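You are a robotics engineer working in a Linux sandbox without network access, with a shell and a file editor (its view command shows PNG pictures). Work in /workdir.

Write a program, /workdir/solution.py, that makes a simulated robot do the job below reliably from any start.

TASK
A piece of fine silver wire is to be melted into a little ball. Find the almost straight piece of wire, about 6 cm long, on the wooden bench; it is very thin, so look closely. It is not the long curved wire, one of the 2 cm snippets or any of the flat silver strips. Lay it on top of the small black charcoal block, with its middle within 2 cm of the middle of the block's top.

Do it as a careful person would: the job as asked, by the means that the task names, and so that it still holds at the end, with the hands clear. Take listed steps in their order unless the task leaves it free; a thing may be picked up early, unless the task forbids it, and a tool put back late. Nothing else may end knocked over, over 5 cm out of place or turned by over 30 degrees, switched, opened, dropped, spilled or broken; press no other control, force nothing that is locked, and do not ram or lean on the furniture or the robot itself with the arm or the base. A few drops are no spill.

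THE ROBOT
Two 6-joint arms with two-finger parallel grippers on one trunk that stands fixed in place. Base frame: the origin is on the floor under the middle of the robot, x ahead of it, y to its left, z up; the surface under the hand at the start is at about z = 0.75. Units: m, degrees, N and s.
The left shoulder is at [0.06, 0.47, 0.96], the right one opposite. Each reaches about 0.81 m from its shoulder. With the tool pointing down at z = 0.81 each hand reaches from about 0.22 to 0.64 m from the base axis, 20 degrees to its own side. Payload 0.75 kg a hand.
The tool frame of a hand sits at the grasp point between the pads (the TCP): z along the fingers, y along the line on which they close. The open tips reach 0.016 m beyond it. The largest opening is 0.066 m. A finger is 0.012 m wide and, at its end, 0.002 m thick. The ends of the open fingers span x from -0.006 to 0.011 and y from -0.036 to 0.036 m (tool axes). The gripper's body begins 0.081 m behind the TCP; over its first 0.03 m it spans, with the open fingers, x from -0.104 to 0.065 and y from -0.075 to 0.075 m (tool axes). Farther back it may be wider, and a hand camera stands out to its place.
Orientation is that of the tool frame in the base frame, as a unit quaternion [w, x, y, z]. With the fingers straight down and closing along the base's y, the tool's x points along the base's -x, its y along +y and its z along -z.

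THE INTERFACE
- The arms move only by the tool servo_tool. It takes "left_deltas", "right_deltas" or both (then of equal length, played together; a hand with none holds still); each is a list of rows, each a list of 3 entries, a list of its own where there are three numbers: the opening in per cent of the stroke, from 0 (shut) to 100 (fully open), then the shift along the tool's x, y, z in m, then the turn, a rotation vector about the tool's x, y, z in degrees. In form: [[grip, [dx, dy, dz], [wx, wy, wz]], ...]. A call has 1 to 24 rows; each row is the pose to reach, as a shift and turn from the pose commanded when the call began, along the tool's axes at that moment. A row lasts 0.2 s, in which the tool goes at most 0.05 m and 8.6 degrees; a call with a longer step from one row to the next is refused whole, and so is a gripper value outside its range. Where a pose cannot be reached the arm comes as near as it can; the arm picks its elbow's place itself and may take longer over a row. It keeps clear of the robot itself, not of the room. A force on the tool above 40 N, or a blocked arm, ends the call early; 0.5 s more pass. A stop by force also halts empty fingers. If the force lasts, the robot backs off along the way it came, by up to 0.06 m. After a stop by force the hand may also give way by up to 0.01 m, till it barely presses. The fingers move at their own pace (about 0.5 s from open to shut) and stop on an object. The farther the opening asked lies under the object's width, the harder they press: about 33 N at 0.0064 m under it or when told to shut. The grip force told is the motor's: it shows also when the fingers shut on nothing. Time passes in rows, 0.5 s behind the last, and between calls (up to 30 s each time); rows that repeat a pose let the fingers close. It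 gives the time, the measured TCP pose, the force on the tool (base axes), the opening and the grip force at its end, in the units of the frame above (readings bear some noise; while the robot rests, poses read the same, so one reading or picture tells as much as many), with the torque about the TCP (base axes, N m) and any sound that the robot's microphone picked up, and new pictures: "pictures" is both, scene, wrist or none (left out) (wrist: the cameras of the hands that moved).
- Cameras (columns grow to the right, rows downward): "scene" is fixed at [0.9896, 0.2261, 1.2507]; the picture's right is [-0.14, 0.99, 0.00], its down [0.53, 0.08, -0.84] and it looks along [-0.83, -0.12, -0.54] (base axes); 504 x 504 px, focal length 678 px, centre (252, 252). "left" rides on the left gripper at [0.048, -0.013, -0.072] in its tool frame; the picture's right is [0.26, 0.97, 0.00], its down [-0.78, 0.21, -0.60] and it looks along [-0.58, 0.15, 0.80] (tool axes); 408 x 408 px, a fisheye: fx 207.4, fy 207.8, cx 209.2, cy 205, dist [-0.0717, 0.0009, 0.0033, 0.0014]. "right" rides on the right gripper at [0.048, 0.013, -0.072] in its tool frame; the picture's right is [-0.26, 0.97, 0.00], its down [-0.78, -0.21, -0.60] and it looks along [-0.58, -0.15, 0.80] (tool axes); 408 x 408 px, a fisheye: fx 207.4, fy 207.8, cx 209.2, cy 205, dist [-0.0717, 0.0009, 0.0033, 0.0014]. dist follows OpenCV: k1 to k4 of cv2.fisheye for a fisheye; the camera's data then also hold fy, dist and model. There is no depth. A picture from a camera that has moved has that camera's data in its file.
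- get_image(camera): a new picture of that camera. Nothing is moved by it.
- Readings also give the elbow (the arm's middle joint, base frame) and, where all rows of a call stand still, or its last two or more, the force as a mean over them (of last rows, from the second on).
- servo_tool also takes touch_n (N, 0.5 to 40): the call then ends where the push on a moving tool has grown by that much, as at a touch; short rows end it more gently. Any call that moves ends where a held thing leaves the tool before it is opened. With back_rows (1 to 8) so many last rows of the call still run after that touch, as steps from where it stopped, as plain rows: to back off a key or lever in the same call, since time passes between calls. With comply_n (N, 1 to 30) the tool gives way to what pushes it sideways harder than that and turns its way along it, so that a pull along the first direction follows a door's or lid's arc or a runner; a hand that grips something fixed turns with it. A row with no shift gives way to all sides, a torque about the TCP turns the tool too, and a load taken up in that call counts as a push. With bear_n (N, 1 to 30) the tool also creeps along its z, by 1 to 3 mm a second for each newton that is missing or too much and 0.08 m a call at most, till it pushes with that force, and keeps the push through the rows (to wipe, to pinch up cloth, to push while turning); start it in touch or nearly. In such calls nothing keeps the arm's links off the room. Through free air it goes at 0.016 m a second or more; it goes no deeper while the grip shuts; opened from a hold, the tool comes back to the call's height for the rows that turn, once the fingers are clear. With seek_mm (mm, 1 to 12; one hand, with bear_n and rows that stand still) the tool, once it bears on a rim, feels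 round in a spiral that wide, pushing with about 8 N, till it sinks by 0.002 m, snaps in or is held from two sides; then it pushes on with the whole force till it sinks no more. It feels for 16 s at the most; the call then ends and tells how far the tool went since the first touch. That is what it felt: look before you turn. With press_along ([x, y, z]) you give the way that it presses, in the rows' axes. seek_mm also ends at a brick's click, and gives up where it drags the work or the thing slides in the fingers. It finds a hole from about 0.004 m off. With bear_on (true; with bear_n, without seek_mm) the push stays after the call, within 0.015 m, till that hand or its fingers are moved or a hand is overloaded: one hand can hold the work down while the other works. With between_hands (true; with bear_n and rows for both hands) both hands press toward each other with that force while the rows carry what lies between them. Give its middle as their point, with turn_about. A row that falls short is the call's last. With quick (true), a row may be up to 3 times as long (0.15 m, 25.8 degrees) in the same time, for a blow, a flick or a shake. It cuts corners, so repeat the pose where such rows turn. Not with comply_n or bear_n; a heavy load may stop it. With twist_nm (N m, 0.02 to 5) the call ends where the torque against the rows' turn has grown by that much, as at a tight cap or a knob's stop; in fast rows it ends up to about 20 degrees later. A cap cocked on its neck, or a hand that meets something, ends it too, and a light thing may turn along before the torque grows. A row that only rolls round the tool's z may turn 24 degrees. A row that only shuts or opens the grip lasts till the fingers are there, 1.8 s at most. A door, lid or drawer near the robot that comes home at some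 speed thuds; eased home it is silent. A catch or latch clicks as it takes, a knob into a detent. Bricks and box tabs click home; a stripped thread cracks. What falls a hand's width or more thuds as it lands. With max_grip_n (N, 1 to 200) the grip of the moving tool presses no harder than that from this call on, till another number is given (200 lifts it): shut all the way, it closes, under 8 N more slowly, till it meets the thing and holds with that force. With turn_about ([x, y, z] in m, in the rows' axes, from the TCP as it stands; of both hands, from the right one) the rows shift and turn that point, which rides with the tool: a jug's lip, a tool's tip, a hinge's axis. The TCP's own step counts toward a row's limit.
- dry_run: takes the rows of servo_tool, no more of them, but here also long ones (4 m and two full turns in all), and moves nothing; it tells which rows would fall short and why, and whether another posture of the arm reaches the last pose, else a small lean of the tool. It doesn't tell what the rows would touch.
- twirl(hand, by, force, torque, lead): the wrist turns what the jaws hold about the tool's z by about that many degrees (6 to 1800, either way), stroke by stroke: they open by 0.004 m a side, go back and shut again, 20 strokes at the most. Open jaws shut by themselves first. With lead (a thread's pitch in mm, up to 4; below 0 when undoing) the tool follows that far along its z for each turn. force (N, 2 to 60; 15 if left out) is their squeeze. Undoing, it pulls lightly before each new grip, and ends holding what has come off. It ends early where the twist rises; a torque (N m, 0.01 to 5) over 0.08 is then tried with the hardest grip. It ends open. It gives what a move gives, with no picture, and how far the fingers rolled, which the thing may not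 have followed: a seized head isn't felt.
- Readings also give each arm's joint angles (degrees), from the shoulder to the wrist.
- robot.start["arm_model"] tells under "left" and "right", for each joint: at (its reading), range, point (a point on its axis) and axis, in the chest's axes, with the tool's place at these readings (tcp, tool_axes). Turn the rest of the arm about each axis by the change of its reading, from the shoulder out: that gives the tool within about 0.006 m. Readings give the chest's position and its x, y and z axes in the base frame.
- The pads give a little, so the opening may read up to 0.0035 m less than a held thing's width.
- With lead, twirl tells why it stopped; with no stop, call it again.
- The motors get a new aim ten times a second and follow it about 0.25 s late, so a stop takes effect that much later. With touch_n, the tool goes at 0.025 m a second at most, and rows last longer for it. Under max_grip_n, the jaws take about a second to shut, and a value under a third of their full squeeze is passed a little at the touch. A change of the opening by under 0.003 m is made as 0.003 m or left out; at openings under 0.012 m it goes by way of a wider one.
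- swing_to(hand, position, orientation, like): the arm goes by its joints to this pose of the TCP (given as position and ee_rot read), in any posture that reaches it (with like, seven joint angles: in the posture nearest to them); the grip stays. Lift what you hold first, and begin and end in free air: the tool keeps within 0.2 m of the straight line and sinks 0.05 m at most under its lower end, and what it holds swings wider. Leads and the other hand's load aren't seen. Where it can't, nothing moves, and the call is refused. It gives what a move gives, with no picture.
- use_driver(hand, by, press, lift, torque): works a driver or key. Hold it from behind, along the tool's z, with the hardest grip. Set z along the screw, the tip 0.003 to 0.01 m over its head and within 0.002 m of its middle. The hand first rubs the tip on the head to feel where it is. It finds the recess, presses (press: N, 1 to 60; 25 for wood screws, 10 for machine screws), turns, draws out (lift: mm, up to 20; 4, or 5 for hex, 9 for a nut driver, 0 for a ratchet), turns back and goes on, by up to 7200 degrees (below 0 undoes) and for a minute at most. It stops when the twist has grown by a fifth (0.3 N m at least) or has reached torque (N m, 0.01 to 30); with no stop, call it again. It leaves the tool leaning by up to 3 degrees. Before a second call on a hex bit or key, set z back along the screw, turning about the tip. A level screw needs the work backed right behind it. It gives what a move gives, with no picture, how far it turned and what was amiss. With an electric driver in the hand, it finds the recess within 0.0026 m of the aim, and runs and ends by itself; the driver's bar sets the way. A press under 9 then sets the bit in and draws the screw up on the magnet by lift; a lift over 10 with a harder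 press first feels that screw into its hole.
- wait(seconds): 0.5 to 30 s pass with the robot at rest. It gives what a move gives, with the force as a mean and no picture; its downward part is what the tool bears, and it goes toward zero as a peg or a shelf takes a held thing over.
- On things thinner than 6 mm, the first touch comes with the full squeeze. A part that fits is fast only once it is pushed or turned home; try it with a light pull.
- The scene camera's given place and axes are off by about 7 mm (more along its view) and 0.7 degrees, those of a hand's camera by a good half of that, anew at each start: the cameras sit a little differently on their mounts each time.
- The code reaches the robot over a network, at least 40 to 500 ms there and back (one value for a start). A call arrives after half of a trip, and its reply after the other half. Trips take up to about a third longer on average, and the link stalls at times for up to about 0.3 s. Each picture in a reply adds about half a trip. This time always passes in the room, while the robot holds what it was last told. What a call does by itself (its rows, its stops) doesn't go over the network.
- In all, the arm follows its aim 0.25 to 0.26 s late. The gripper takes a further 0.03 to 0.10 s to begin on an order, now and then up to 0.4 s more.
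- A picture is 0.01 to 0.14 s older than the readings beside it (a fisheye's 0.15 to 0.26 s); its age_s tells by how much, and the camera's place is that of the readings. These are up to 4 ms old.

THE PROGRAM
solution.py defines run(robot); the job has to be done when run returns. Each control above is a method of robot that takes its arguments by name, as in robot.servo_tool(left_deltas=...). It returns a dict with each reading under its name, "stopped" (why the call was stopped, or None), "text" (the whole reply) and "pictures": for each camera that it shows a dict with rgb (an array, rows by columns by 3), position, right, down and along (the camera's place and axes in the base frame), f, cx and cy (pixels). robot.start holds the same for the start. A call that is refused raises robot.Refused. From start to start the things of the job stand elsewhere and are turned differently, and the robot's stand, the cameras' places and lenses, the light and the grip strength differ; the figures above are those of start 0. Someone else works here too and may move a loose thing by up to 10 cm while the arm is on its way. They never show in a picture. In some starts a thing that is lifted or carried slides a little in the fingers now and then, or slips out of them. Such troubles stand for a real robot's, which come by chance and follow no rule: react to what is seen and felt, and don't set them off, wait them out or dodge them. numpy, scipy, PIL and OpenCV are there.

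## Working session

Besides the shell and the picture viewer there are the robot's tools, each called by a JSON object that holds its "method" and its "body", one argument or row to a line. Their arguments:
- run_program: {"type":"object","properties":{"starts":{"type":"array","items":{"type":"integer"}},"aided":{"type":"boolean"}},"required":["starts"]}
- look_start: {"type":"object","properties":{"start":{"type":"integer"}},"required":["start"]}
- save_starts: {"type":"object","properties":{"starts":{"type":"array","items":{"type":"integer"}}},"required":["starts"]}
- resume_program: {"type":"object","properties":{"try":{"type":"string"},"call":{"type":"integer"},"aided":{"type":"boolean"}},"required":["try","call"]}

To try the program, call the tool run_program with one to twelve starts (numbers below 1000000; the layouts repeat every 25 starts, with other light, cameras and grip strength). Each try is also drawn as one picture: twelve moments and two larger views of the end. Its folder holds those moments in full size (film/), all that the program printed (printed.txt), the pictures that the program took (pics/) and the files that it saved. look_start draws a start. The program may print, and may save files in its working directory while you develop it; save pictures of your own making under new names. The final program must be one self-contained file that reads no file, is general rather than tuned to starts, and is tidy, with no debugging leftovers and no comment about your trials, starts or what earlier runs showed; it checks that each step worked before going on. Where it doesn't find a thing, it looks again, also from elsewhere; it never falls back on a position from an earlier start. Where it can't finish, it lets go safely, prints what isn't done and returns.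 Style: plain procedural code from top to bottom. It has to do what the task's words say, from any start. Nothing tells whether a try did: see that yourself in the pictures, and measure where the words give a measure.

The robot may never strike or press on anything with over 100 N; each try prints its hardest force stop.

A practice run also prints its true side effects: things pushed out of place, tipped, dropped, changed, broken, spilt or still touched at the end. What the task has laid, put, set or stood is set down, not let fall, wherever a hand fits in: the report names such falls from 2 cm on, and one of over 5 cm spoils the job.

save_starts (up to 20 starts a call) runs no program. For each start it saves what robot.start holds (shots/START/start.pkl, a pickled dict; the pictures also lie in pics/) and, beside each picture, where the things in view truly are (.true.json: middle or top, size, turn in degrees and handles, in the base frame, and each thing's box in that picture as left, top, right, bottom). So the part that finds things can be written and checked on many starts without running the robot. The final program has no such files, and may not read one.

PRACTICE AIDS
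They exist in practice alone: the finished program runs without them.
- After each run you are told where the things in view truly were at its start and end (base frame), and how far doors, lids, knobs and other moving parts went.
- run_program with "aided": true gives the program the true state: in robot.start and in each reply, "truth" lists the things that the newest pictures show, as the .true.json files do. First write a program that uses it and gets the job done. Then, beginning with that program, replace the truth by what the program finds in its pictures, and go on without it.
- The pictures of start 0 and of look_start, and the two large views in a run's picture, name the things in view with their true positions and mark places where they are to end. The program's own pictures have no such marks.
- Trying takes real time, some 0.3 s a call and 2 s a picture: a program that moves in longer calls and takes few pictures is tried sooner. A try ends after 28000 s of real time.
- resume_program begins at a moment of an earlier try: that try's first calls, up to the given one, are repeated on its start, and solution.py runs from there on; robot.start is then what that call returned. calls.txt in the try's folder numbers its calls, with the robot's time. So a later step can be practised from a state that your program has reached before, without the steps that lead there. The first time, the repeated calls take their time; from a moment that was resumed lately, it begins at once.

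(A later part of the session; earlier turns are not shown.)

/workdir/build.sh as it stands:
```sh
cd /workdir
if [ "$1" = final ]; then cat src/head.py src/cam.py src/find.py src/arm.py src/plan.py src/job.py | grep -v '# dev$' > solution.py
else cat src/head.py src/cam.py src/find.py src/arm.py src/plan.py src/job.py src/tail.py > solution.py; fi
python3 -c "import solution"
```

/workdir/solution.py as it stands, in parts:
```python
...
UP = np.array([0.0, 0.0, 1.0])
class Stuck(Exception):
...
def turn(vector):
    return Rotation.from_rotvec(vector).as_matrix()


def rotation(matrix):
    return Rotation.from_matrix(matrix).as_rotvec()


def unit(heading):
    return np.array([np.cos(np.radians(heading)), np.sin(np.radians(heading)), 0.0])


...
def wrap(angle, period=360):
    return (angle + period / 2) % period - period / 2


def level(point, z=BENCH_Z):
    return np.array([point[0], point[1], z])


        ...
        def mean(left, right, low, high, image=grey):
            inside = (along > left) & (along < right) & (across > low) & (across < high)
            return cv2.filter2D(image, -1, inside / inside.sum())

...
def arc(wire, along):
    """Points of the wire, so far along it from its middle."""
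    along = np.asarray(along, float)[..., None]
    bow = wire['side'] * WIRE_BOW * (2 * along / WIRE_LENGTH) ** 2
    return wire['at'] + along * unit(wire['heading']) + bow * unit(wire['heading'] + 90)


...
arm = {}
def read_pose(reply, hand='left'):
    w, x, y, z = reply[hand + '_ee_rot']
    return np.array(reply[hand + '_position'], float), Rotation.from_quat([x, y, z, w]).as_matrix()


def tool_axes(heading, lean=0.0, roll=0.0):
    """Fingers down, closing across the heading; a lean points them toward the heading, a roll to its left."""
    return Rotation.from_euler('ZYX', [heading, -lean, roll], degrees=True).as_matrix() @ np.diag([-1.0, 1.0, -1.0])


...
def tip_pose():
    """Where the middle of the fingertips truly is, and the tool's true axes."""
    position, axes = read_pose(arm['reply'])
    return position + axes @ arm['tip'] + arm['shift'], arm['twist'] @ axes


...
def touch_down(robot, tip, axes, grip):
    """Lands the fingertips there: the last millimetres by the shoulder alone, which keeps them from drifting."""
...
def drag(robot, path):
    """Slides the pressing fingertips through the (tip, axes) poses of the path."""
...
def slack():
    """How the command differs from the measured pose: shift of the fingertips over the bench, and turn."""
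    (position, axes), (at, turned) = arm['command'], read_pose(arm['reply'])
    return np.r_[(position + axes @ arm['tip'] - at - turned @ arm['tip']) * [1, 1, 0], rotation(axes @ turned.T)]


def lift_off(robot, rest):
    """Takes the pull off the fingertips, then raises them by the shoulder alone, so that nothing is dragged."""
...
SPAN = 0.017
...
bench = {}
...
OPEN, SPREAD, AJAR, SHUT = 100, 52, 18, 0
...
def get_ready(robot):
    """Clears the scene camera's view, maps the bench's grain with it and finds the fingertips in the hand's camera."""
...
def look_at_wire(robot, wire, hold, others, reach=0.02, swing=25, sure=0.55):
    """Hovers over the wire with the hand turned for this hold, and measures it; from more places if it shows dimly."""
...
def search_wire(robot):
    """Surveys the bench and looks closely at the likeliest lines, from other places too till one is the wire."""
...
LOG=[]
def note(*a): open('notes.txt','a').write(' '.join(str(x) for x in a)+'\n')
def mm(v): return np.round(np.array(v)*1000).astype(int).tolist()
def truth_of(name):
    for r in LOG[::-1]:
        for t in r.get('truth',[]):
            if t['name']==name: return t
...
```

```bash
cd /workdir; cat src/plan.py src/job.py
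```

```text
# ---------------------------------------------------------------- where the hand and the wire may go

SPAN = 0.017
BODY = np.array([[x, side * y, -height] for side in (1, -1) for height in (0.096, 0.14) for x, y in
                 ((-0.11, 0.055), (-0.11, 0), (-0.07, 0.06), (-0.06, 0), (-0.035, 0.075), (0, 0.075), (0, 0),
                  (0.035, 0.075), (0.068, 0.035), (0.068, 0))] + [[0.06, -0.013, -0.08]])
FINGERS = np.array([[x * height, y * (0.017 + height * 0.55), -height] for x in (-0.4, 0.4) for y in (-1, 0, 1)
                    for height in (0, 0.03, 0.06)])
PLACES = MAP[20:460:3, 100:580:3]
HEADINGS = np.arange(-90, 90, 7.5)
bench = {}


def clearance(tip, axes):
    """How far the hand stays from the torch, wherever its nozzle points, and above the other tall things."""
    points = tip + np.r_[BODY, FINGERS] @ axes.T
    room = 0.05
    if 'tall' in bench:
        away = read_map(bench['tall'], points[None])[0] - np.repeat([0.02, 0], [len(BODY), len(FINGERS)])
        room = min(room, np.maximum(away, points[:, 2] - BENCH_Z - 0.075).min())
        near = np.abs(in_block(bench['block'], points)) < BLOCK[:2] / 2 + 0.006
        room = np.where(near.all(1), points[:, 2] - BENCH_Z - BLOCK[2] + 0.002, room).min()
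    if bench.get('torch') is not None:
        out, height = np.linalg.norm((points - bench['torch'])[:, :2], axis=1), points[:, 2] - BENCH_Z
        for beyond in (np.c_[out - 0.028, height - 0.155], np.c_[out - 0.068, np.abs(height - 0.125) - 0.012]):
            room = min(room, (np.linalg.norm(np.maximum(beyond, 0), axis=1) + np.minimum(beyond.max(1), 0)).min())
    return room


def strain(tip, axes):
    """How awkward a pose is: stretched out, close to something, or with the wrist rolled near its stop."""
    wrist = wrist_place(tip, axes)
    reach, roll = np.linalg.norm(wrist), abs(wrap(bearing(-axes[:, 0]) - bearing(wrist)))
    farthest = min(0.597, 0.59 + wrist[2] / 4)  # with the wrist low, the shoulder meets its stop sooner
    return (np.interp(reach, [0.565, 0.578, 0.7], [0, 0.5, 13]) + 300 * max(reach - farthest, 0)
            + 100 * max(0.02 - clearance(tip, axes), 0) + max(roll - 140, 0) / 10 + max(roll - 168, 0))


def depth(points):
    """How far in from the bench's near edge."""
    return (points - bench['edge']['at']) @ unit(bench['edge']['heading'])


def stretch(points):
    """How far the wrist is from the shoulder when the hand stands upright there."""
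    return np.linalg.norm(points - shoulder_place() - arm['shift'] + 0.215 * arm['twist'][2], axis=-1)


def must_lean(points, heading):
    """Where the hand cannot stand nearly upright on a wire with this heading, for want of reach or for the torch."""
    far = stretch(points) - np.abs((points - shoulder_place()) @ unit(heading + 90)) * 0.028 > 0.587
    return far if bench['torch'] is None else far | (np.linalg.norm(points - bench['torch'], axis=-1) < 0.15)


def in_block(block, points):
    """How far from the block's middle, along it and across it."""
    return (points - block['at']) @ np.array([unit(block['heading']), unit(block['heading'] + 90)]).T


def beside_block(block, margin):
    return (np.abs(in_block(block, MAP)) < BLOCK[:2] / 2 + margin).all(2)


def beside_wire(wire, margin):
    cells = np.ones(MAP.shape[:2], np.uint8)
    line = (arc(wire, np.linspace(-WIRE_LENGTH / 2, WIRE_LENGTH / 2, 9)) - MAP[0, 0])[:, 1::-1] * 1000
    cv2.polylines(cells, [line.round().astype(np.int32)], False, 0)
    return ndimage.distance_transform_edt(cells) < margin * 1000


def without_wire(things, wire):
    """The map of things, less the wire and the specks that its glints leave beside it."""
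    things = things * ~beside_wire(wire, 0.003)
    groups, count = ndimage.label(things > 0, np.ones((3, 3)))
    weight = np.where(beside_wire(wire, 0.015), 1, 40)
    return things * (ndimage.sum_labels(weight, groups, np.arange(count + 1)) >= 40)[groups]


def nearness(cells):
    gap = ndimage.distance_transform_edt(~cells) if cells.any() else np.full(cells.shape, 99.0)
    return 8 * cells + np.exp(-gap / 2) + 0.02 * np.exp(-gap / 8)


def plan_routes():
    """For each place and heading of the wire, the next one on the safest way to the edge, where it lies square."""
    things, thick = bench['things'], cv2.dilate(bench['thick'].astype(np.uint8), disc(7)) > 0
    for_wire = np.maximum(nearness(things > 0.7), 0.05 * nearness(things > 0.2))
    for_fingers = np.maximum(2 * for_wire, nearness(thick))
    offsets = np.dstack(np.mgrid[-32:33, -32:33]) / 1000
    inside, leaning, cost = depth(PLACES), np.array([must_lean(PLACES, heading) for heading in HEADINGS]), []
    for heading in HEADINGS:
        along, across = np.abs(offsets @ unit(heading)[:2]), np.abs(offsets @ unit(heading + 90)[:2])
        wire, fingers = (along < WIRE_LENGTH / 2) & (across < 0.0015), (np.abs(along - SPAN - 0.001) < 0.0015) & (across < 0.006)
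        risk = cv2.filter2D(for_wire, -1, wire / 3) + cv2.filter2D(for_fingers, -1, fingers / 3)
        cost.append(1 + 3 * np.maximum(read_map(risk, PLACES), 0))
    cost = np.array(cost) + np.interp(stretch(PLACES), [0.56, 0.6, 0.68, 0.72], [0, 3, 8, 200]) + 3 * leaning
    cost += np.interp(inside, [0.015, 0.027], [300, 0])
    nodes = np.arange(cost.size).reshape(cost.shape)
    links = [(nodes, np.roll(nodes, 1, 0), 6 * (cost + np.roll(cost, 1, 0)) + 1e5 * (leaning | np.roll(leaning, 1, 0)))]
    rows, columns = inside.shape
    for i, j in ((1, 0), (0, 1), (1, 1), (1, -1), (2, 1), (2, -1), (1, 2), (1, -2)):
        here = np.s_[..., :rows - i, max(-j, 0):columns - max(j, 0)]
        there = np.s_[..., i:, max(j, 0):columns - max(-j, 0)]
        sideways = np.interp(np.abs(wrap(bearing((i, j)) - HEADINGS, 180)), [0, 14, 90], [0, 8, 1500])[:, None, None]
        toll = cost[here] + cost[there] + sideways * (leaning[here] | leaning[there])
        links.append((nodes[here], nodes[there], 3 * np.hypot(i, j) * toll))
    starts, ends, lengths = [np.concatenate([link[k].ravel() for link in links]) for k in range(3)]
    square = np.abs(HEADINGS - bench['edge']['heading'])[:, None, None] < 4
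    goals = square & (np.abs(inside - 0.03) < 0.0016) & (np.abs(stretch(PLACES) - 0.46) < 0.1) & (cost < 4)
    if not goals.any():
        raise Stuck("there is no free place at the bench's edge")
    graph = sparse.csr_matrix((lengths, (starts, ends)), shape=(cost.size, cost.size))
    bench['next'] = dijkstra(graph, directed=False, indices=nodes[goals], return_predecessors=True, min_only=True)[1]
    bench.update(cost=cost, leaning=leaning)


def route_from(wire):
    """The planned way of the wire as rows of x, y, heading, cost and whether the hand must lean."""
    cell = np.clip(np.round((wire['at'] - PLACES[0, 0])[:2] / 0.003), 0, np.array(PLACES.shape[:2]) - 1).astype(int)
    node = np.ravel_multi_index((round((wire['heading'] + 90) / 7.5) % len(HEADINGS), *cell), bench['cost'].shape)
    route, heading = [], wire['heading']
    while node >= 0:
        k, i, j = np.unravel_index(node, bench['cost'].shape)
        heading += wrap(HEADINGS[k] - heading, 180)
        route.append([*PLACES[i, j, :2], heading, bench['cost'][k, i, j], bench['leaning'][k, i, j]])
        node = bench['next'][node]
    route = np.array(route + route[-1:] * 2)
    return np.c_[ndimage.uniform_filter1d(route[:, :4], 5, axis=0, mode='nearest'), route[:, 4]]


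# ---------------------------------------------------------------- moving about and looking

OPEN, SPREAD, AJAR, SHUT = 100, 52, 18, 0
HOVER = 0.033
NOWHERE = np.zeros(MAP.shape[:2], np.float32)
SURVEY = [(0.42, 0.05, 0.94, -45, 10), (0.58, 0.13, 0.94, -30, 15), (0.47, 0.24, 0.94, -30, -5),
          (0.52, 0.18, 0.86, -10, -5), (0.47, 0.07, 0.86, -40, 0), (0.37, 0.0, 0.86, -45, -10),
          (0.36, 0.1, 0.86, -110, 0), (0.37, 0.19, 0.86, 0, -10)]


def crossing(tip, axes, height):
    """Poses on a level, straight way from above the fingertips to above the goal."""
    here, first, last = tip_pose()[0], joints(), joints_for(tip, axes)
    count = int(np.ceil(max(np.linalg.norm((tip - here)[:2]) / 0.06, np.abs(last - first)[3:].max() / 45, 1)))
    return [(level(here + share * (tip - here), height), arm['twist'] @ forward(first + share * (last - first))[1])
            for share in np.linspace(0, 1, count + 1)]


def travel(robot, tip, axes, grip):
    """Up, across and down to the goal; higher where the way would pass too close to the block or the torch."""
    here, turned = tip_pose()
    room = min(0.012, clearance(here, turned), clearance(tip, axes)) - 0.002
    for height in (0, BENCH_Z + 0.05, 0.93):
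        way = crossing(tip, axes, max(here[2], tip[2], height))
        if min(clearance(*pose) for pose in way) > room:
            break
    way = way[int(way[0][0][2] - here[2] < 0.012):len(way) - int(way[-1][0][2] - tip[2] < 0.012)]
    return all(go(robot, *pose, grip, hold=0) for pose in way) and go(robot, tip, axes, grip, hold=2)


def look(robot, reaches=(14, 5, 3)):
    """A picture from the hand. Where it can be fitted to the bench's grain, it also tells where the hand truly is."""
    view = make_view(robot.get_image(camera='left')['pictures']['left'])
    position, axes = read_pose(arm['reply'])
    tip, at, aim = position + axes @ arm['tip'], view['at'], view['axes']
    view['clear'] = clear_of_fingers(view, tip, axes, arm['reply']['left_finger_gap'])
    view['at'], view['axes'] = tip + arm['shift'] + arm['twist'] @ (at - tip), arm['twist'] @ aim
    fitted = register(view, bench['grain'], reaches) or register(view, bench['grain'], (35, 12, 5, 3))
    if fitted:
        arm['twist'] = fitted['axes'] @ aim.T
        arm['shift'] = fitted['at'] + arm['twist'] @ (tip - at) - tip
    else: note('no registration')  # dev
    LOG[-1].update(view=dict(at=(fitted or view)['at'], axes=(fitted or view)['axes'], fitted=bool(fitted)), pose=(position, axes, arm['reply']['left_finger_gap'], arm['tip']))  # dev
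    return dict(fitted or view, fitted=bool(fitted))


def get_ready(robot):
    """Clears the scene camera's view, maps the bench's grain with it and finds the fingertips in the hand's camera."""
    start = robot.start
    arm.update(model=start['arm_model']['left'], chest=np.array(start['chest position']), reply=start,
               command=read_pose(start), grip=OPEN, holding=False, sag=SAG.copy(),
               tip=np.array([0.004, 0, 0.015]), shift=np.zeros(3), twist=np.eye(3))
    position, axes = read_pose(start, 'right')
    aside = axes.T @ (np.array([0.3, -0.38, 1.05]) - position)
    shares = np.linspace(0, 1, int(np.linalg.norm(aside) / 0.045) + 2)[1:]
    robot.servo_tool(right_deltas=[[OPEN, list(aside * share), [0, 0, 0]] for share in shares])
    go(robot, np.array([0.3, 0.45, 1.03]), tool_axes(0), OPEN)
    bench['scene'] = make_view(robot.get_image(camera='scene')['pictures']['scene'])
    bench['grain'] = wood_grain(bench['scene'])
    for x, y, z, heading, lean in SURVEY[:3]:
        go(robot, np.array([x, y, z]), tool_axes(heading, lean), OPEN, hold=3)
        view = make_view(robot.get_image(camera='left')['pictures']['left'])
        position, axes = read_pose(arm['reply'])
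        tip, miss = find_fingertips(dict(view, at=axes.T @ (view['at'] - position), axes=axes.T @ view['axes']))
        note('tips', np.round(tip * 1000, 1), round(miss, 1))  # dev
        if miss < 2.5:
            arm['tip'] = tip
            return
    raise Stuck("the fingertips were not found in the hand's camera")


def survey(robot, offset):
    """Looks over the bench from above, and finds its edge, the torch, the block and all that shines."""
    views = []
    for x, y, z, heading, lean in SURVEY:
        pose = np.array([x, y, z]) + offset, tool_axes(heading + 500 * offset[1], lean)
        if z < 0.9 and views and 'torch' not in bench:
            bench['torch'] = find_torch(views + [bench['scene']])
        if (z > 0.9 or 'torch' in bench) and clearance(*pose) > 0.015 and travel(robot, *pose, OPEN):
            views += [view for view in [look(robot, (25, 10, 4))] if view['fitted']]
    if len(views) < 3:
        raise Stuck("the hand's camera does not recognise the bench")
    if 'edge' not in bench:
        bench['scene'], *views = true_up(bench['scene'], views)
    grains = [wood_grain(view) for view in views + [bench['scene']]]
    seen = sum(grain[1] for grain in grains)
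    bench['grain'] = sum(grain[0] for grain in grains) / np.maximum(seen, 1), np.minimum(seen, 1)
    bench.update(edge=find_edge(views), torch=find_torch(views), block=find_block(views), shiny=find_shiny(views))
    on_bench, block = depth(MAP) > 0.006, bench['block']
    block['top'] = sum(mottling(view, top_of(block)) / pixel_size(view, block['at']) ** 2
                       for view in views + [bench['scene']] if shown(view, top_of(block)).all())
    bulky = find_bulky(views) & on_bench & ~beside_block(block, 0.02)
    bench['tall'] = ndimage.distance_transform_edt(solid(bulky, 7) == 0).astype(np.float32) / 1000
    bench['thick'] = (solid(bulky, 7) > 0) | beside_block(block, 0.002)
    bench['things'] = np.maximum(find_small(bench['shiny']) * on_bench * ~beside_block(block, 0.01), bulky | bench['thick'])
    note('survey', len(views), 'block', mm(block['at']), block['heading'], round(block['score'], 2), 'torch', mm(bench['torch']), 'edge', mm(bench['edge']['at'][0]))  # dev


def lines_in(views, others, bare):
    """The thin lines that these views show, leaving out those that belong to other things."""
    def lines(points, hidden=0.3):
        line, seen = np.array([thin_lines(view, points, bare) for view in views], np.float32).swapaxes(0, 1)
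        line = np.sqrt((seen * line ** 2).sum(0) / np.maximum(seen.sum(0), 1))
        return np.where(seen.any(0) & (read_map(others, points) < 0.5), line, np.float32(hidden))

    return lines


def measure_wire(lines, guess, reach, swing):
    """The wire near its guessed place and heading."""
    wires = find_wires(lines, guess['at'], reach, guess['heading'] + np.arange(-swing, swing + 1, 2.5), 0.0005)
    wire = max(wires, key=lambda wire: wire['score'] - 3 * np.linalg.norm(wire['at'] - guess['at']))
    return fit_ends(lines, find_wires(lines, wire['at'], 0.003, wire['heading'] + np.arange(-1.5, 2, 1), 0.0005)[0])


def look_at_wire(robot, wire, hold, others, reach=0.02, swing=25, sure=0.55):
    """Hovers over the wire with the hand turned for this hold, and measures it; from more places if it shows dimly."""
    tip = hold['tip'] + 0.008 * unit(bearing(-hold['axes'][:, 0]))
    tip = level(tip + max(0.004 - depth(tip), 0) * unit(bench['edge']['heading']), BENCH_Z + HOVER)
    aside = [tip + way * 0.022 * unit(wire['heading']) for way in (1, -1)]
    aside = min(aside, key=lambda place: strain(place, hold['axes']) + (depth(place) < 0.004))
    views, found = [], dict(wire, score=0)
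    for place, enough in ((tip, sure), (aside, sure), (tip + 0.006 * UP, sure - 0.15)):
        if found['score'] < enough and travel(robot, place, hold['axes'], hold['grip'] if hold['steps'] else OPEN):
< truncated lines 257-290 >
...-------------- sliding the wire to the edge

def carried(wire, step, tip, axes):
    """The pose of fingertips that have slid the wire to this step (x, y, heading)."""
    spin = turn(np.radians(step[2] - wire['heading']) * UP)
    return level(step) + spin @ (tip - wire['at']), spin @ axes


def pressing_hold(wire, steps, leaning, along=None):
    """The easiest pose that presses on the wire for these steps: with spread fingers, or with shut ones on one spot.

    Across the wire the hand can lean only a little, or the fingers' corners would stand on the bench.
    """
    if leaning and along is None:
        along = SPAN * np.sign(unit(wire['heading']) @ (shoulder_place() - wire['at']))
    tip, holds = arc(wire, [-SPAN, SPAN] if along is None else [along]).mean(0), []
    for heading in (wire['heading'] + 90, wire['heading'] - 90):
        outward = [np.sign(unit(heading + side) @ (tip - shoulder_place())) for side in (0, 90)]
        for lean in (0, 1.5, 3, 4.5):
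            for roll in range(0, 41, 8) if leaning else (0,):
                axes = tool_axes(heading, lean * outward[0], roll * outward[1])
                cost = max(strain(*pose) for pose in [(tip, axes)] + [carried(wire, step, tip, axes) for step in steps[-1:]])
                cost += lean / 5 + roll / 30 + 0.15 * np.linalg.norm(rotation(axes @ tip_pose()[1].T))
                place = tip + 0.001 * UP + lean * outward[0] * 0.0003 * unit(heading)
                holds.append(dict(tip=place, axes=axes, grip=SPREAD if along is None else SHUT, steps=steps, strain=cost))
    return min(holds, key=lambda hold: hold['strain'])


def overhang(wire):
    """How far the wire's end stands out over the edge, and the wire's heading in over the bench."""
    skew = wrap(wire['heading'] - bench['edge']['heading'], 180)
    return WIRE_LENGTH / 2 - depth(wire['at']) / max(np.cos(np.radians(skew)), 0.1), bench['edge']['heading'] + skew


def next_hold(wire):
    """What to do next with the wire: a hold and the steps (x, y, heading) to slide it by, or none to pick it up."""
    out, inward = overhang(wire)
    skew, start = abs(inward - bench['edge']['heading']), np.r_[wire['at'][:2], wire['heading']]
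    inner = np.sign(unit(wire['heading']) @ unit(inward))
    if skew < 22 and out > 0.014:
        tip = arc(wire, inner * (max(out - 0.015, 0.0015) - WIRE_LENGTH / 2))
        return dict(tip=tip, axes=tool_axes(inward + 180, 8), grip=AJAR, steps=[])
    along = np.linspace(-WIRE_LENGTH / 2, WIRE_LENGTH / 2, 30)
    touching = along[read_map(bench['touched'], arc(wire, [along]))[0] > 0.5]
    if len(touching):  # pressed onto another wire, it would flick that away: first draw it off by its free end
        way = -1 if touching.mean() > 0 else 1
        shift = way * min((way * touching).max() + WIRE_LENGTH / 2 + 0.008, 0.03) * unit(wire['heading'])
        leaning = must_lean(arc(wire, way * 0.02) + shift, wire['heading'])
        return pressing_hold(wire, [start + shift / 2, start + shift], leaning, way * 0.02)
    if skew < 18 and out > -0.012:
        shift = (out - 0.019) * unit(inward)
        return pressing_hold(wire, [start + shift / 2, start + shift], False, inner * 0.012)
    if depth(arc(wire, [-SPAN, SPAN])).min() < 0.006:
        shift = 0.024 * unit(bench['edge']['heading'])
        return pressing_hold(wire, [start + shift / 2, start + shift], False, inner * 0.008)
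    route = route_from(wire)
    leaning = route[0, 4]
    if leaning:  # pressed on one spot, the wire follows only lengthwise
        across = unit(start[2] + 90)
        drift = (route[:, :3] - start) @ across
        route[:, :2] -= (drift - np.clip(drift, -0.003, 0.003))[:, None] * across[:2]
        route[:, 2] = start[2]
    pace = np.abs(np.diff(route[:, :3], axis=0, prepend=route[:1, :3]))
    effort = np.cumsum(np.maximum(np.hypot(*pace[:, :2].T) / 0.045, pace[:, 2] / 35) * np.interp(route[:, 3], [3, 10], [1, 1.6]))
    last = max(np.searchsorted(effort, 1) - 1, 1)
    switches = np.flatnonzero(route[:, 4] != leaning)
    if len(switches):
        last = min(last, switches[0] + 2)
        if leaning:  # a little farther than needed, since such strokes fall short
            route[last, :2] += 0.005 * unit(start[2])[:2] * np.sign((route[last, :3] - start) @ unit(start[2]))
    count = int(np.ceil(effort[last] * 3.6)) or 1
    steps = [route[round(last * (k + 1) / count), :3] for k in range(count)]
    return pressing_hold(wire, steps, leaning)


def slide(robot, wire, hold):
    """One stroke: lands on the wire, slides it by the hold's steps and lifts off. Gives where the wire should be."""
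    landed = touch_down(robot, hold['tip'], hold['axes'], hold['grip'])
    rest, (tip, axes) = slack(), tip_pose()
    note('stroke grip', hold['grip'], 'tool', round(bearing(-axes[:, 0])), 'lean', round(np.degrees(np.arccos(-axes[2, 2]))), 'r %.3f w %.3f q %.0f' % (stretch(tip), np.linalg.norm(wrist_place(tip, axes)), joints()[1]), 'land', landed, mm([(tip - hold['tip']) @ unit(wire['heading']), (tip - hold['tip']) @ unit(wire['heading'] + 90), tip[2] - BENCH_Z]), 'to', mm(hold['steps'][-1][:2]), round(hold['steps'][-1][2]), 'sag', np.round(arm['sag'][1:3]).astype(int).tolist())  # dev
    if landed and abs((tip - hold['tip']) @ unit(wire['heading'] + 90)) < 0.0045:
        drag(robot, [carried(wire, step, tip, hold['axes']) for step in hold['steps']])
        end, turned = tip_pose()
        spin = 0.75 * rotation(turned @ axes.T)[2] * (hold['grip'] == SPREAD)
        wire = dict(wire, at=level(end + turn(spin * UP) @ (wire['at'] - tip)), heading=wire['heading'] + np.degrees(spin))
    lift_off(robot, rest)
    return wire


def slide_to_edge(robot, wire):
    """Stroke by stroke, with a look before each, till the wire's end can be taken. None if the wire is lost."""
    plan_routes()
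    pickle.dump({k: v for k, v in bench.items() if k in ('things', 'thick', 'edge', 'torch', 'block', 'shiny', 'tall', 'touched')}, open('bench%d.pkl' % len(LOG), 'wb'))  # dev
    for stroke in range(45):
        if stroke == 3:
            bench['touched'] = NOWHERE
        hold = next_hold(wire)
        found = look_at_wire(robot, wire, hold, bench['things'])
        if found['score'] < 0.3:
            found = look_at_wire(robot, wire, dict(hold, grip=OPEN), bench['things'], 0.05, 60)
            if found['score'] < 0.45:
                return None
        wire, hold = found, next_hold(found)
        tip, axes = tip_pose()
        if np.linalg.norm(rotation(hold['axes'] @ axes.T)) < 0.45 and np.linalg.norm((hold['tip'] - tip)[:2]) < 0.05:
            if not hold['steps']:
                return wire
            wire = slide(robot, wire, hold)
    raise Stuck('the wire could not be slid to the edge')


# ---------------------------------------------------------------- picking it up and laying it down

def wire_in_hand(view, held):
    """Where the wire's middle is, in tool axes, by the arc that runs out from the fingers; None if there is none."""
    tip, axes = tip_pose()
    lines, fits = lines_in([view], NOWHERE, NOWHERE + 1), []
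    root, heading = tip + axes @ held['root'], bearing(axes @ held['along'])
    along, across = np.arange(-40, 132) * 0.0005, np.arange(-24, 25) * 0.0005
    curve = 4 * WIRE_BOW / WIRE_LENGTH ** 2 * along * (along - 0.05)
    for swing in range(-36, 37, 2):
        for bow in (-1, 0, 1):
            points = patch(root, heading + swing, along, across) + bow * curve[:, None] * unit(heading + swing + 90)
            line = lines(points[:, 60:], 0.45)
            strength = line[:, :70].mean(1)
            row = 17 + strength[17:32].argmax()
            end = 60 + np.cumsum(line[row - 2:row + 3].max(0) - 0.55).argmax()
            middle = points[row, end - round(WIRE_LENGTH / 0.001)]
            fits.append((strength[row] - np.median(strength), axes.T @ (middle - tip), axes.T @ unit(heading + swing)))
    score, middle, along = max(fits, key=lambda fit: fit[0])
    note('  in hand %.2f' % score, 'change', mm(middle - held['middle']), round(bearing(axes @ along) - heading), 'at', mm(tip + axes @ middle), wire_truth())  # dev
    if score < 0.35:
        return None
    return dict(held, middle=middle, along=along) if np.linalg.norm(middle - held['middle']) < 0.015 else held


def pinch(robot):
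    """Shuts the fingers lightly, since a full squeeze can shoot out so thin a wire; anew if they stop short of it."""
    for limit in (6, 6, 6, 6, 200):
        if arm['grip'] == SHUT:
            play(robot, [(AJAR,) + arm['command']] * 2)
        play(robot, [(SHUT,) + arm['command']] * 2, max_grip_n=limit)
        note('pinch', arm['reply']['left_finger_gap'], arm['reply']['left_finger_force'], wire_truth())  # dev
        if arm['reply']['left_finger_force'] > 1.2:
            return


def pick_up(robot, wire):
    """Takes the wire by the end that stands out, lifts it and brings it in over the bench. None if that fails."""
    hold, inward = next_hold(wire), unit(overhang(wire)[1])
    for place in (hold['tip'], hold['tip'] - 0.003 * inward):
        settle(robot, joints_for(place + 0.008 * UP, hold['axes']), AJAR, step=0.008)
        settle(robot, joints_for(place - 0.009 * UP, hold['axes']), AJAR, step=0.004)
        tip, axes = tip_pose()
        if tip[2] < BENCH_Z - 0.005:
            break
        note('did not get down', mm(tip - place))  # dev
    else:
        go(robot, tip + HOVER * UP, axes, AJAR, step=0.008)
        return None
    pinch(robot)
    tip, axes = tip_pose()
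    arm.update(holding=True, home=(level(tip + 0.06 * inward, BENCH_Z + HOVER), axes))
    held = dict(root=axes.T @ (level(tip) - tip), middle=axes.T @ (wire['at'] - tip), along=axes.T @ inward)
    note('gripped', mm(tip - hold['tip']), 'overhang', mm(overhang(wire)[0]))  # dev
    go(robot, level(tip, BENCH_Z + 0.008), axes, SHUT, step=0.005)
    go(robot, *arm['home'], SHUT, step=0.012, hold=2)
    if arm['holding']:
        held = wire_in_hand(look(robot), held) or wire_in_hand(nudge(robot), held)
    if arm['holding'] and not held:
        put_back(robot)
    return held if arm['holding'] else None


def nudge(robot):
    """Another look from a little aside, in other light."""
    tip, axes = tip_pose()
    go(robot, tip, turn(0.3 * UP * np.sign(-joints()[5])) @ axes, arm['grip'], hold=2)
    return look(robot)


def laying_pose(held, block):
    """The easiest pose that holds the wire level, its middle over the block's and the fingertips just above the top."""
    along, poses = held['along'], []
    down = UP - along[2] * along
    down /= np.linalg.norm(down)
    upright, now = np.array([along, np.cross(-down, along), -down]), tip_pose()[1]
    for heading in range(-180, 180, 15):
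        for roll in range(-30, 31, 6):
            axes = turn(np.radians(heading) * UP) @ turn([np.radians(roll), 0, 0]) @ upright
            tip = level(block['at'] - axes @ held['middle'], BENCH_Z + BLOCK[2] + 0.003 + 0.006 * abs(axes[2, 1]))
            askew = abs(np.sin(np.radians(heading - block['heading'])))
            change = np.linalg.norm(rotation(axes @ now.T))
            poses.append((strain(tip + 0.015 * UP, axes) + abs(roll) / 40 + 0.6 * askew + 0.1 * change, tip, axes))
    note('lay strain %.1f' % min(p[0] for p in poses))  # dev
    return min(poses, key=lambda pose: pose[0])[1:]


def carry(robot, tip, axes):
    """Brings the held wire there low over the bench, so that it cannot fall far."""
    way = crossing(tip, axes, BENCH_Z + HOVER + 0.002)
    return all(go(robot, *pose, SHUT, step=0.02, hold=2 * (pose is way[-1])) for pose in way[1:])


def let_go(robot, tip, axes):
    """Lowers the fingertips to that place, opens them a little and rises."""
    settle(robot, joints_for(tip, axes), SHUT, step=0.004)
    note('down', mm(tip_pose()[0] - tip), wire_truth())  # dev
    play(robot, [(7,) + arm['command']] * 4)
    arm['holding'] = False
    note('loose', arm['reply']['left_finger_gap'], wire_truth())  # dev
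    go(robot, tip + 0.012 * UP, axes, 7, step=0.004, max_grip_n=200)
    go(robot, tip + 0.03 * UP, axes, AJAR, hold=2)


def put_back(robot):
    """Sets the wire down on the bench where it was lifted in from the edge."""
    tip, axes = arm['home']
    carry(robot, tip, axes)
    let_go(robot, level(tip, BENCH_Z + 0.003), axes)


def lay_down(robot, held):
    """Carries the wire to the block and sets it down there; back on the bench if the block has been moved."""
    tip, axes = laying_pose(held, bench['block'])
    for place in (arm['home'][0] + 0.02 * unit(bench['edge']['heading']), tip):
        carry(robot, place, axes)
        if not arm['holding'] and np.linalg.norm((tip_pose()[0] - tip)[:2]) > 0.04:
            return None
    view = look(robot)
    held = wire_in_hand(view, held) or held
    block = recognise_block(view, bench['block']) or recognise_block(nudge(robot), bench['block'])
    note('tool', round(bearing(-axes[:, 0])), round(np.degrees(np.arccos(-axes[2, 2]))), 'block', mm(bench['block']['at']), block_truth())  # dev
    if not block:
        put_back(robot)
        return None
    bench['block'], tip = block, level(block['at'] - axes @ held['middle'], tip[2])
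    carry(robot, tip, axes)
    let_go(robot, tip, axes)
    return dict(at=block['at'] + BLOCK[2] * UP, heading=bearing(axes @ held['along']))


def lies_on_block(robot, laid):
    """Looks at the block's top from up to three places, till the wire is seen near its middle."""
    (tip, axes), views = tip_pose(), []
    for shift in (0.005, -0.02, 0.02):
        place = tip + shift * unit(laid['heading'] + 180) + abs(shift) * UP
        if strain(place, axes) < strain(tip, axes) + 3 and go(robot, place, axes, AJAR, hold=2):
            views.append(look(robot))
            wire = measure_wire(lines_in(views, NOWHERE, NOWHERE + 1), laid, 0.022, 35)
            note('laid %.2f' % wire['score'], mm(wire['at'] - laid['at']), wire_truth(), block_truth())  # dev
            block = recognise_block(views[-1], bench['block'])
            if block and wire['score'] > 0.3 and np.linalg.norm((wire['at'] - block['at'])[:2]) < 0.018:
                return True
    return False


def do_job(robot):
    get_ready(robot)
    wire = None
    for _ in range(6):
        wire = slide_to_edge(robot, wire or search_wire(robot))
        held = wire and pick_up(robot, wire)
        if held:
            wire, laid = None, lay_down(robot, held)
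            if laid and lies_on_block(robot, laid):
                return
    raise Stuck('the wire did not stay in the fingers')


def run(robot):
    try:
        do_job(robot)
        print('Done: the wire lies on the charcoal block.')
    except (Stuck, robot.Refused) as reason:
        print('Not done: the wire is not seen to lie on the block;', reason)
        note('Not done:', reason)  # dev
    if arm['holding']:
        put_back(robot)
    tip, axes = tip_pose()
    go(robot, level(tip, max(tip[2], 0.95)), axes, arm['grip'])
```

```bash
cd /workdir; sed -n 118,165p src/job.py; cat src/tail.py; cat src/exp_fast.py; cat ed.py nt.sh st.py
```

```text
def look_at_wire(robot, wire, hold, others, reach=0.02, swing=25, sure=0.55):
    """Hovers over the wire with the hand turned for this hold, and measures it; from more places if it shows dimly."""
    tip = hold['tip'] + 0.008 * unit(bearing(-hold['axes'][:, 0]))
    tip = level(tip + max(0.004 - depth(tip), 0) * unit(bench['edge']['heading']), BENCH_Z + HOVER)
    aside = [tip + way * 0.022 * unit(wire['heading']) for way in (1, -1)]
    aside = min(aside, key=lambda place: strain(place, hold['axes']) + (depth(place) < 0.004))
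    views, found = [], dict(wire, score=0)
    for place, enough in ((tip, sure), (aside, sure), (tip + 0.006 * UP, sure - 0.15)):
        if found['score'] < enough and travel(robot, place, hold['axes'], hold['grip'] if hold['steps'] else OPEN):
            views.append(look(robot))
            wires = [measure_wire(lines_in(some, others, depth(MAP) < 0.004), wire, reach, swing)
                     for some in (views, views[-1:])[:len(views)]]
            found = max(wires + [found], key=lambda wire: wire['score'])
            note('  look' + '2' * (len(views) - 1), mm(found['at'][:2]), round(found['heading']), found['side'], 'score %.2f' % found['score'], 'miss', mm([(found['at'] - wire['at']) @ unit(wire['heading']), (found['at'] - wire['at']) @ unit(wire['heading'] + 90)]), round(found['heading'] - wire['heading']), 'truth', wire_truth())  # dev
    return found


def search_wire(robot):
    """Surveys the bench and looks closely at the likeliest lines, from other places too till one is the wire."""
    for offset in ([0, 0, 0], [-0.03, -0.05, 0], [0.01, 0.05, 0]):
        survey(robot, np.array(offset))
        guesses = find_wires(lambda points: np.where(depth(points) < 0.004, 0.35, shiny_lines(bench['shiny'], points)),
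                             level([0.44, 0.09]), 0.25, np.arange(-90, 90, 2.5), 0.001)
        guesses = [guess for guess in guesses if depth(guess['at']) > 0
                   and read_map(bench['thick'], arc(guess, [np.linspace(-0.025, 0.025, 11)])).mean() < 0.15]
        note('guesses', *['%.2f%s' % (g['score'], mm(g['at'][:2])) for g in guesses[:4]])  # dev
        best = dict(score=1.05)
        for guess in guesses[:4]:
            things = without_wire(bench['things'], guess)
            hold = pressing_hold(guess, [np.r_[guess['at'][:2], guess['heading']]], must_lean(guess['at'], guess['heading']))
            if guess['score'] + 0.75 < best['score'] or clearance(hold['tip'], hold['axes']) < -0.015:
                continue
            wire = look_at_wire(robot, guess, hold, things, 0.01, 5, 0.75)
            if wire['score'] > 0.55 and wire['score'] + guess['score'] > best['score']:
                best = dict(score=wire['score'] + guess['score'], wire=wire, things=without_wire(things, wire))
        if 'wire' in best:
            touched = (best['things'] > 0.7) & beside_wire(best['wire'], 0.004)
            bench.update(things=best['things'], touched=cv2.dilate(touched.astype(np.uint8), disc(4)))
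            return best['wire']
    raise Stuck('the short wire was not found on the bench')


# ---------------------------------------------------------------- sliding the wire to the edge

def carried(wire, step, tip, axes):
    """The pose of fingertips that have slid the wire to this step (x, y, heading)."""
    spin = turn(np.radians(step[2] - wire['heading']) * UP)
    return level(step) + spin @ (tip - wire['at']), spin @ axes


import pickle, time
LOG=[]
def note(*a): open('notes.txt','a').write(' '.join(str(x) for x in a)+'\n')
def mm(v): return np.round(np.array(v)*1000).astype(int).tolist()
def truth_of(name):
    for r in LOG[::-1]:
        for t in r.get('truth',[]):
            if t['name']==name: return t
def wire_truth():
    t=truth_of('short silver wire')
    return (mm(t['centre']),t.get('yaw'),t.get('tilt')) if t else None
def block_truth():
    t=truth_of('charcoal block')
    return mm(t['centre']) if t else None
class Spy:
    def __init__(s,robot): s.r=robot; s.start=robot.start; s.Refused=robot.Refused; LOG.append(robot.start)
    def __getattr__(s,n):
        def f(**k):
            r=getattr(s.r,n)(**k); LOG.append(r)
            if r.get('stopped'): note('STOPPED',len(LOG)-1,r['stopped'][:70])
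            return r
        return f
real_run=run
def run(robot):
    try: real_run(Spy(robot))
    finally:
        pickle.dump(LOG,open('log.pkl','wb'))

def H(t): return t['yaw']+(23.5 if t['tilt']<90 else -23.5)
def real_run(robot):
    global PRESS
    get_ready(robot)
    wire=search_wire(robot); home=wire['at']+[0.004,0,0]; h0=wire['heading']
    V=[(52,1,6),(52,1,6),(70,0,6),(70,0,6),(70,1,6),(70,1,6),(52,1,2),(52,1,2),(52,1,16),(52,1,16),(70,1,16),(70,1,16),(52,0,6),(52,0,6)]
    while V:
        away=np.linalg.norm(home-wire['at'])>0.008
        G,fast,PRESS=(52,1,6) if away else V.pop(0); a=G*0.00033
        def mk(wire):
            return dict(tip=arc(wire,[-a,a]).mean(0)+0.001*UP,axes=tool_axes(20+wrap(wire['heading']+70,180),0,0),grip=G,steps=[1])
        wire=look_at_wire(robot,wire,mk(wire),bench['things'],0.025,45)
        if wire['score']<0.3 or len(LOG)>330: note('GX lost'); return
        hold=mk(wire); d=25*(-1 if wrap(wire['heading']-h0+5,180)>0 else 1)
        t0=truth_of('short silver wire'); w0=wire
        landed=touch_down(robot,hold['tip'],hold['axes'],hold['grip'])
        rest,(tip,axes)=slack(),tip_pose(); n0=len(LOG)
        off=mm([(tip - hold['tip']) @ unit(wire['heading']), (tip - hold['tip']) @ unit(wire['heading'] + 90)])
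        if away: ok=drag(robot,[(tip+home-wire['at'],hold['axes'])])
        else: ok=slide_command(robot,np.r_[0,0,0,arm['twist'].T@UP*np.radians(d)],3 if fast else 12,**pressing(PRESS))
        end,turned=tip_pose(); spin=np.degrees(rotation(turned@axes.T)[2])
        lv=[np.degrees((arm['twist']@read_pose(r)[1])[2,1]) for r in LOG[n0-1:]]; dt=LOG[-1]['clock']-LOG[n0-1]['clock']
        lift_off(robot,rest); t1=truth_of('short silver wire')
        mv=np.array(t1['centre'])-t0['centre']
        note('GX','move' if away else (G,fast,PRESS),'' if landed and ok else 'FAIL',off,'lv',*['%.1f'%v for v in lv],'%.1fs turn %d got %d'%(dt,spin,wrap(H(t1)-H(t0),180)),'FLIP' if (t0['tilt']<90)!=(t1['tilt']<90) else '','hand',mm((end-tip)@axes[:,:2]),'wire',mm(mv@axes[:,:2]),'t%d'%t0['tilt'])
        wire=dict(wire,heading=w0['heading']+wrap(H(t1)-H(t0),180),at=level(w0['at']+mv))
def sub(f,a,b):
    s=open(f'/workdir/src/{f}.py').read(); assert s.count(a)==1,(f,a,s.count(a)); open(f'/workdir/src/{f}.py','w').write(s.replace(a,b))
# compact notes: nt.sh run [from] [count]
sed -e 's/truth (\(\[[^]]*\]\), \([-0-9]*\)\.0, \([0-9]*\))/T\1 \2 \3/' -e 's/, /,/g' -e 's/stroke grip/S/' -e 's/land True//' -e 's/ score//' -e 's/,750\]/]/g' runs/$1/notes.txt | tail -n +${2:-1} | head -n ${3:-200} | cut -c1-120
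# st.py run : one line per stroke: plan and what the wire then did
import re,sys
ls=open(f'runs/{sys.argv[1]}/notes.txt').read().split('\n'); last=None; pend=None; sc=''
for l in ls:
    m=re.match(r'\s+look\d* \[(-?\d+), (-?\d+)\] (-?\d+) (-?\d) score (\S+)',l)
    if m: last=m.groups(); continue
    if not l: continue
    if pend: print(pend,'=>',last and '%s,%s %s s%s %s'%last); pend=None
    m=re.match(r'stroke grip (\d+) tool (\S+) lean (\d+) r (\S+) w (\S+) q (\d+) land (\w+) (\[.*?\]) to (\[.*?\]) (\S+)',l)
    if m: g=m.groups(); pend=('%s,%s %s: '%last[:3]+'g%s t%s l%s w%s %s%s to %s %s'%(g[0],g[1],g[2],g[4][2:],'' if g[6]=='True' else 'FAIL',g[7],g[8],g[9])).replace(', ',',')
    else: print(re.sub(r'\.0\b','',l.replace(', ',','))[:110])
```

```bash
cd /workdir; cat lab.py t14.py t4.py; cat src/exp_level.py; ls runs | tail -30; nproc
```

```text
import pickle,numpy as np,cv2,time,glob,sys
for f in ('head','cam','find'): exec(open(f'src/{f}.py').read())
from tools import sheet,save
def views_of(run):
    L=pickle.load(open(f'runs/{run}/log.pkl','rb')); out=[]
    T={}
    for r in L:
        for t in r.get('truth',[]): T.setdefault(t['name'],t)
    scene=make_view([r for r in L[1:] if 'scene' in r.get('pictures',{})][0]['pictures']['scene'])
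    for r in L:
        if 'view' in r:
            v=make_view(r['pictures']['left']); v['raw']=(v['at'],v['axes']); p,R,g,t=r['pose']; v['clear']=clear_of_fingers(v,p+R@t,R,g); v.update(r['view']); v['pose']=r.get('pose'); out.append(v)
    return scene,out,T
def ortho(v,img=None,z=0.75,box=np.s_[20:480,130:560]):
    return sample(v,v['rgb'] if img is None else img,MAP[box]+[0,0,z-0.75],cv2.INTER_CUBIC)[::-1,::-1]
for f in ('arm','plan'): exec(open(f'src/{f}.py').read())
def set_arm(run):
    r=pickle.load(open(f'runs/{run}/log.pkl','rb'))[0]
    arm.update(model=r['arm_model']['left'],chest=np.array(r['chest position']),shift=np.zeros(3),twist=np.eye(3),tip=np.array([0.004,0,0.015]))
def draw_plan(wire,route,box=np.s_[30:430,150:530]):
    im=(np.dstack([bench['things'],bench['things'],np.maximum(bench['thick'],0.35*must_lean(MAP))])*255).astype('u1').copy()
    px=lambda p:(int(round((p[1]+.25)*1000)),int(round((p[0]-.2)*1000)))
    for x,y,h,c,_ in route[::4]:
        p=level([x,y]); cv2.line(im,px(p-.029*unit(h)),px(p+.029*unit(h)),(0,200,0) if c<15 else (255,0,0),1)
    return im[box][::-1,::-1]
def note(*a): pass
exec(open('src/job.py').read())
def load_run(run):
    L=pickle.load(open(f'runs/{run}/log.pkl','rb'))
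    fs=sorted(glob.glob(f'runs/{run}/bench*.pkl'),key=lambda f:int(f.split('bench')[-1][:-4]))
    bench.update(pickle.load(open(fs[0],'rb')) if fs else {}); set_arm(run)
    return L
def view_at(L,i):
    r=L[i]; v=make_view(r['pictures']['left']); p,R,g,t=r['pose']; v['clear']=clear_of_fingers(v,p+R@t,R,g); v.update(r['view']); return v
def looks(L): return [i for i,r in enumerate(L) if 'view' in r]
def wtruth(r):
    w=[t for t in r.get('truth',[]) if t['name']=='short silver wire']
    return w[0] if w else None
exec(open('lab.py').read())
L=load_run('051_start9'); arm['reply']=L[45]; bench['touched']=NOWHERE
for torch,at in (([.58,-.027],[.513,.031]),([.579,-.014],[.518,.036])):
    bench['torch']=level(torch); wire=dict(at=level(at),heading=-67,side=1)
    bench['things']=without_wire(bench['things'],wire); plan_routes()
    for _ in range(14):
        h=next_hold(wire); print(np.round(wire['at'][:2]*1000),round(wire['heading']),h['grip'],'tool',round(bearing(-h['axes'][:,0])),'lean',round(np.degrees(np.arccos(-h['axes'][2,2]))),'clear %.0f strain %.1f'%(1000*clearance(h['tip'],h['axes']),h['strain']),'hover %.0f'%(1000*clearance(h['tip']+HOVER*UP,h['axes'])))
        s=h['steps'][-1]; wire=dict(wire,at=level(s),heading=s[2])
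exec(open('lab.py').read())
def show(run,a,b):
    L=load_run(run); tw=np.eye(3); sh=np.zeros(3)
    for i,r in enumerate(L[:b]):
        if 'view' in r:
            v=make_view(r['pictures']['left']); p,R,g,t=r['pose']; tip=p+R@t
            tw=r['view']['axes']@v['axes'].T; sh=r['view']['at']+tw@(tip-v['at'])-tip
            if i>=a: print(i,'look',np.round(sh*1000).astype(int),np.round((tip+sh)*1000-[0,0,750]).astype(int))
        elif r.get('left_position') is not None and i>=a:
            p,R=read_pose(r); P=p+R@t+sh; A=tw@R; w=wtruth(r); q=np.array(r['left_joint angles'])[JOINTS]
            print(i,'%.0f %.0f %.1f'%tuple(P*1000-[0,0,750]),'lv%.1f pt%.1f h%d'%(np.degrees(A[2,1]),np.degrees(A[2,0]),wrap(bearing(-A[:,0])+90,180)),'q %.1f %.1f %.1f'%(q[1],q[2],q[4]),'F%d'%np.linalg.norm(r['left_contact_force']),w and ('%d %d'%tuple(np.array(w['centre'][:2])*1000),int(w['yaw']),w['tilt']))
show(sys.argv[1],int(sys.argv[2]),int(sys.argv[3]))

def H(t): return t['yaw']+(23.5 if t['tilt']<90 else -23.5)
def rock(robot,spot,h,G):
    go(robot,spot+0.01*UP,tool_axes(h,0,2),G,hold=3); half=arm['reply']['left_finger_gap']/2+0.001
    touch_down(robot,spot+0.002*UP,tool_axes(h,0,2),G); rest=slack(); Z=[]
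    for k in range(4):
        if k:
            slide_command(robot,np.r_[0,0,0,arm['twist'].T@unit(h)*np.radians(4.5)*(-1)**k],3,**pressing(PRESS))
            play(robot,[(G,)+arm['command']]*4,**pressing(PRESS))
        tip,axes=tip_pose(); Z.append((tip[2]-BENCH_Z-half*abs(axes[2,1]))*1000*np.sign(axes[2,1]))
    lift_off(robot,rest)
    return (Z[0]+Z[1])/1.19,(Z[2]+Z[3])/1.19
def real_run(robot):
    get_ready(robot)
    wire=search_wire(robot); home=wire['at']+[0.004,0,0]; h0=wire['heading']
    free=ndimage.distance_transform_edt((bench['things']<0.5)&(depth(MAP)>0)&~beside_wire(wire,0.003))/1000
    score=np.minimum(free,0.045)-0.05*np.abs(stretch(MAP)-0.5)-(MAP[...,1]>0.2)
    spot=MAP[np.unravel_index(score.argmax(),score.shape)]
    for h in (20,-160):
        travel(robot,spot+HOVER*UP,tool_axes(h),OPEN); look(robot)
        go(robot,spot+HOVER*UP,tool_axes(h),OPEN,hold=2); look(robot)
        note('GX h',h,'open %.2f %.2f'%rock(robot,spot,h,OPEN),'shut %.2f %.2f'%rock(robot,spot,h,3))
    for k,tilt in enumerate([0,0,0.4,0.4,-0.4,-0.4,0.8,0.8,-0.8,-0.8,1.2,1.2,-1.2,-1.2]):
        def mk(wire):
            return dict(tip=arc(wire,[-SPAN,SPAN]).mean(0)+0.001*UP,axes=tool_axes(20+wrap(wire['heading']+70,180),0,tilt),grip=SPREAD,steps=[1])
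        wire=look_at_wire(robot,wire,mk(wire),bench['things'],0.025,45)
        if wire['score']<0.3: note('GX lost'); return
        hold=mk(wire); d=22*(-1 if wrap(wire['heading']-h0+5,180)>0 else 1)
        t0=truth_of('short silver wire'); w0=wire
        landed=touch_down(robot,hold['tip'],hold['axes'],hold['grip'])
        rest,(tip,axes)=slack(),tip_pose()
        off=mm([(tip - hold['tip']) @ unit(wire['heading']), (tip - hold['tip']) @ unit(wire['heading'] + 90)])
        m=home-wire['at']; m*=min(1,0.004/np.linalg.norm(m)); n0=len(LOG)
        ok=drag(robot,[(tip+m*s,turn(np.radians(d*s)*UP)@hold['axes']) for s in (.33,.66,1)])
        end,turned=tip_pose(); spin=np.degrees(rotation(turned@axes.T)[2])
        lv=[np.degrees((arm['twist']@read_pose(r)[1])[2,1]) for r in LOG[n0-1:]]
        lift_off(robot,rest); t1=truth_of('short silver wire')
        mv=np.array(t1['centre'])-t0['centre']; e=mv-(end-tip)
        note('GX',tilt,'' if landed and ok else 'FAIL',off,'lv',*['%.1f'%v for v in lv],'turn %d r %.2f'%(spin,wrap(H(t1)-H(t0),180)/spin),'FLIP' if (t0['tilt']<90)!=(t1['tilt']<90) else '','lead',mm(e@axes[:,0]*np.sign(d)))
        wire=dict(wire,heading=w0['heading']+wrap(H(t1)-H(t0),180),at=level(w0['at']+mv))
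052_start30
052_start34
052_start35
052_start58
052_start59
052_start8
052_start9
053_start2
053_start32
053_start58
053_start8
054_start108
054_start58
054_start8
054_start83
055_start1
055_start28
055_start32
055_start58
055_start8
056_start32
056_start58
056_start8
057_start32
057_start58
057_start8
058_start108
058_start58
058_start8
058_start83
2
```

```bash
cd /workdir; cat > src/exp_shuf.py <<'EOF'

def H(t): return t['yaw']+(23.5 if t['tilt']<90 else -23.5)
def real_run(robot):
    get_ready(robot)
    wire=search_wire(robot); home=wire['at']+[0.004,0,0]; h0=wire['heading']
    V=[('pure',0,1)]*2+[('piv',0.035,1)]*2+[('piv',0.035,2)]*2+[('piv',0.07,4)]*2+[('ax',0.01,1)]*2+[('ax',0.01,2)]*2+[('piv',0.035,2)]*2+[('piv',0.07,4)]*2+[('ax',0.01,1)]*2
    last=None
    while V:
        away=np.linalg.norm(home-wire['at'])>0.009 and not (last==('piv',0.035,1) and V[0]==last)
        kind,R,n=('move',0,0) if away else V.pop(0); last=(kind,R,n)
        def mk(wire):
            return dict(tip=arc(wire,[-SPAN,SPAN]).mean(0)+0.001*UP,axes=tool_axes(20+wrap(wire['heading']+70,180),0,0),grip=SPREAD,steps=[1])
        wire=look_at_wire(robot,wire,mk(wire),bench['things'],0.025,45)
        if wire['score']<0.3 or len(LOG)>480: note('GX lost'); return
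        hold=mk(wire); d=22*(-1 if wrap(wire['heading']-h0+5,180)>0 else 1)
        t0=truth_of('short silver wire'); w0=wire
        landed=touch_down(robot,hold['tip'],hold['axes'],hold['grip'])
        rest,(tip,axes)=slack(),tip_pose(); n0=len(LOG)
        off=mm([(tip - hold['tip']) @ unit(wire['heading']), (tip - hold['tip']) @ unit(wire['heading'] + 90)])
        h=wire['heading']; path=[]; P=tip.copy(); a=0
        if away: path=[(tip+(home-wire['at'])*s,hold['axes']) for s in (.5,1)]
        elif kind=='pure': path=[(tip,turn(np.radians(d*s)*UP)@hold['axes']) for s in (.5,1)]
        elif kind=='piv':
            side=np.sign(unit(h+90)[0]*d)*(1 if (n>1 or d<0) else -1)
            for k in range(n):
                for _ in range(2 if n==1 else 1):
                    da=d/max(n,2); piv=P-side*R*unit(h+a); P=piv+turn(np.radians(da)*UP)@(P-piv); a+=da
                    path.append((P,turn(np.radians(a)*UP)@hold['axes']))
                side=-side
        else:
            xs=[1,-1]*n+[0]; cum=np.cumsum(np.abs(np.diff([0]+xs))); x0=0
            for x,c in zip(xs,cum/cum[-1]):
                path.append((tip+x*R*unit(h+d*c),turn(np.radians(d*c)*UP)@hold['axes']))
        ok=drag(robot,path)
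        end,turned=tip_pose(); spin=np.degrees(rotation(turned@axes.T)[2])
        tr=[]
        for r in LOG[n0:]:
            p,A=read_pose(r); q=(p+A@arm['tip']+arm['shift']-tip)@axes[:,:2]; w=[t for t in r.get('truth',[]) if t['name']=='short silver wire']
            tr.append('%d,%d,%d'%(*np.round(q*1000),round(np.degrees(rotation(arm['twist']@A@axes.T)[2]))))
        lift_off(robot,rest); t1=truth_of('short silver wire')
        mv=np.array(t1['centre'])-t0['centre']
        note('GX',kind,R,n,'' if landed and ok else 'FAIL',off,*tr,'turn %d got %d'%(spin,wrap(H(t1)-H(t0),180)),'FLIP' if (t0['tilt']<90)!=(t1['tilt']<90) else '','wire',mm(mv@axes[:,:2]),'t%d'%t0['tilt'])
        wire=dict(wire,heading=w0['heading']+wrap(H(t1)-H(t0),180),at=level(w0['at']+mv))
EOF
sh build.sh; cat src/exp_shuf.py >> solution.py; python3 -c "import solution"
```

```text
(no output)
```

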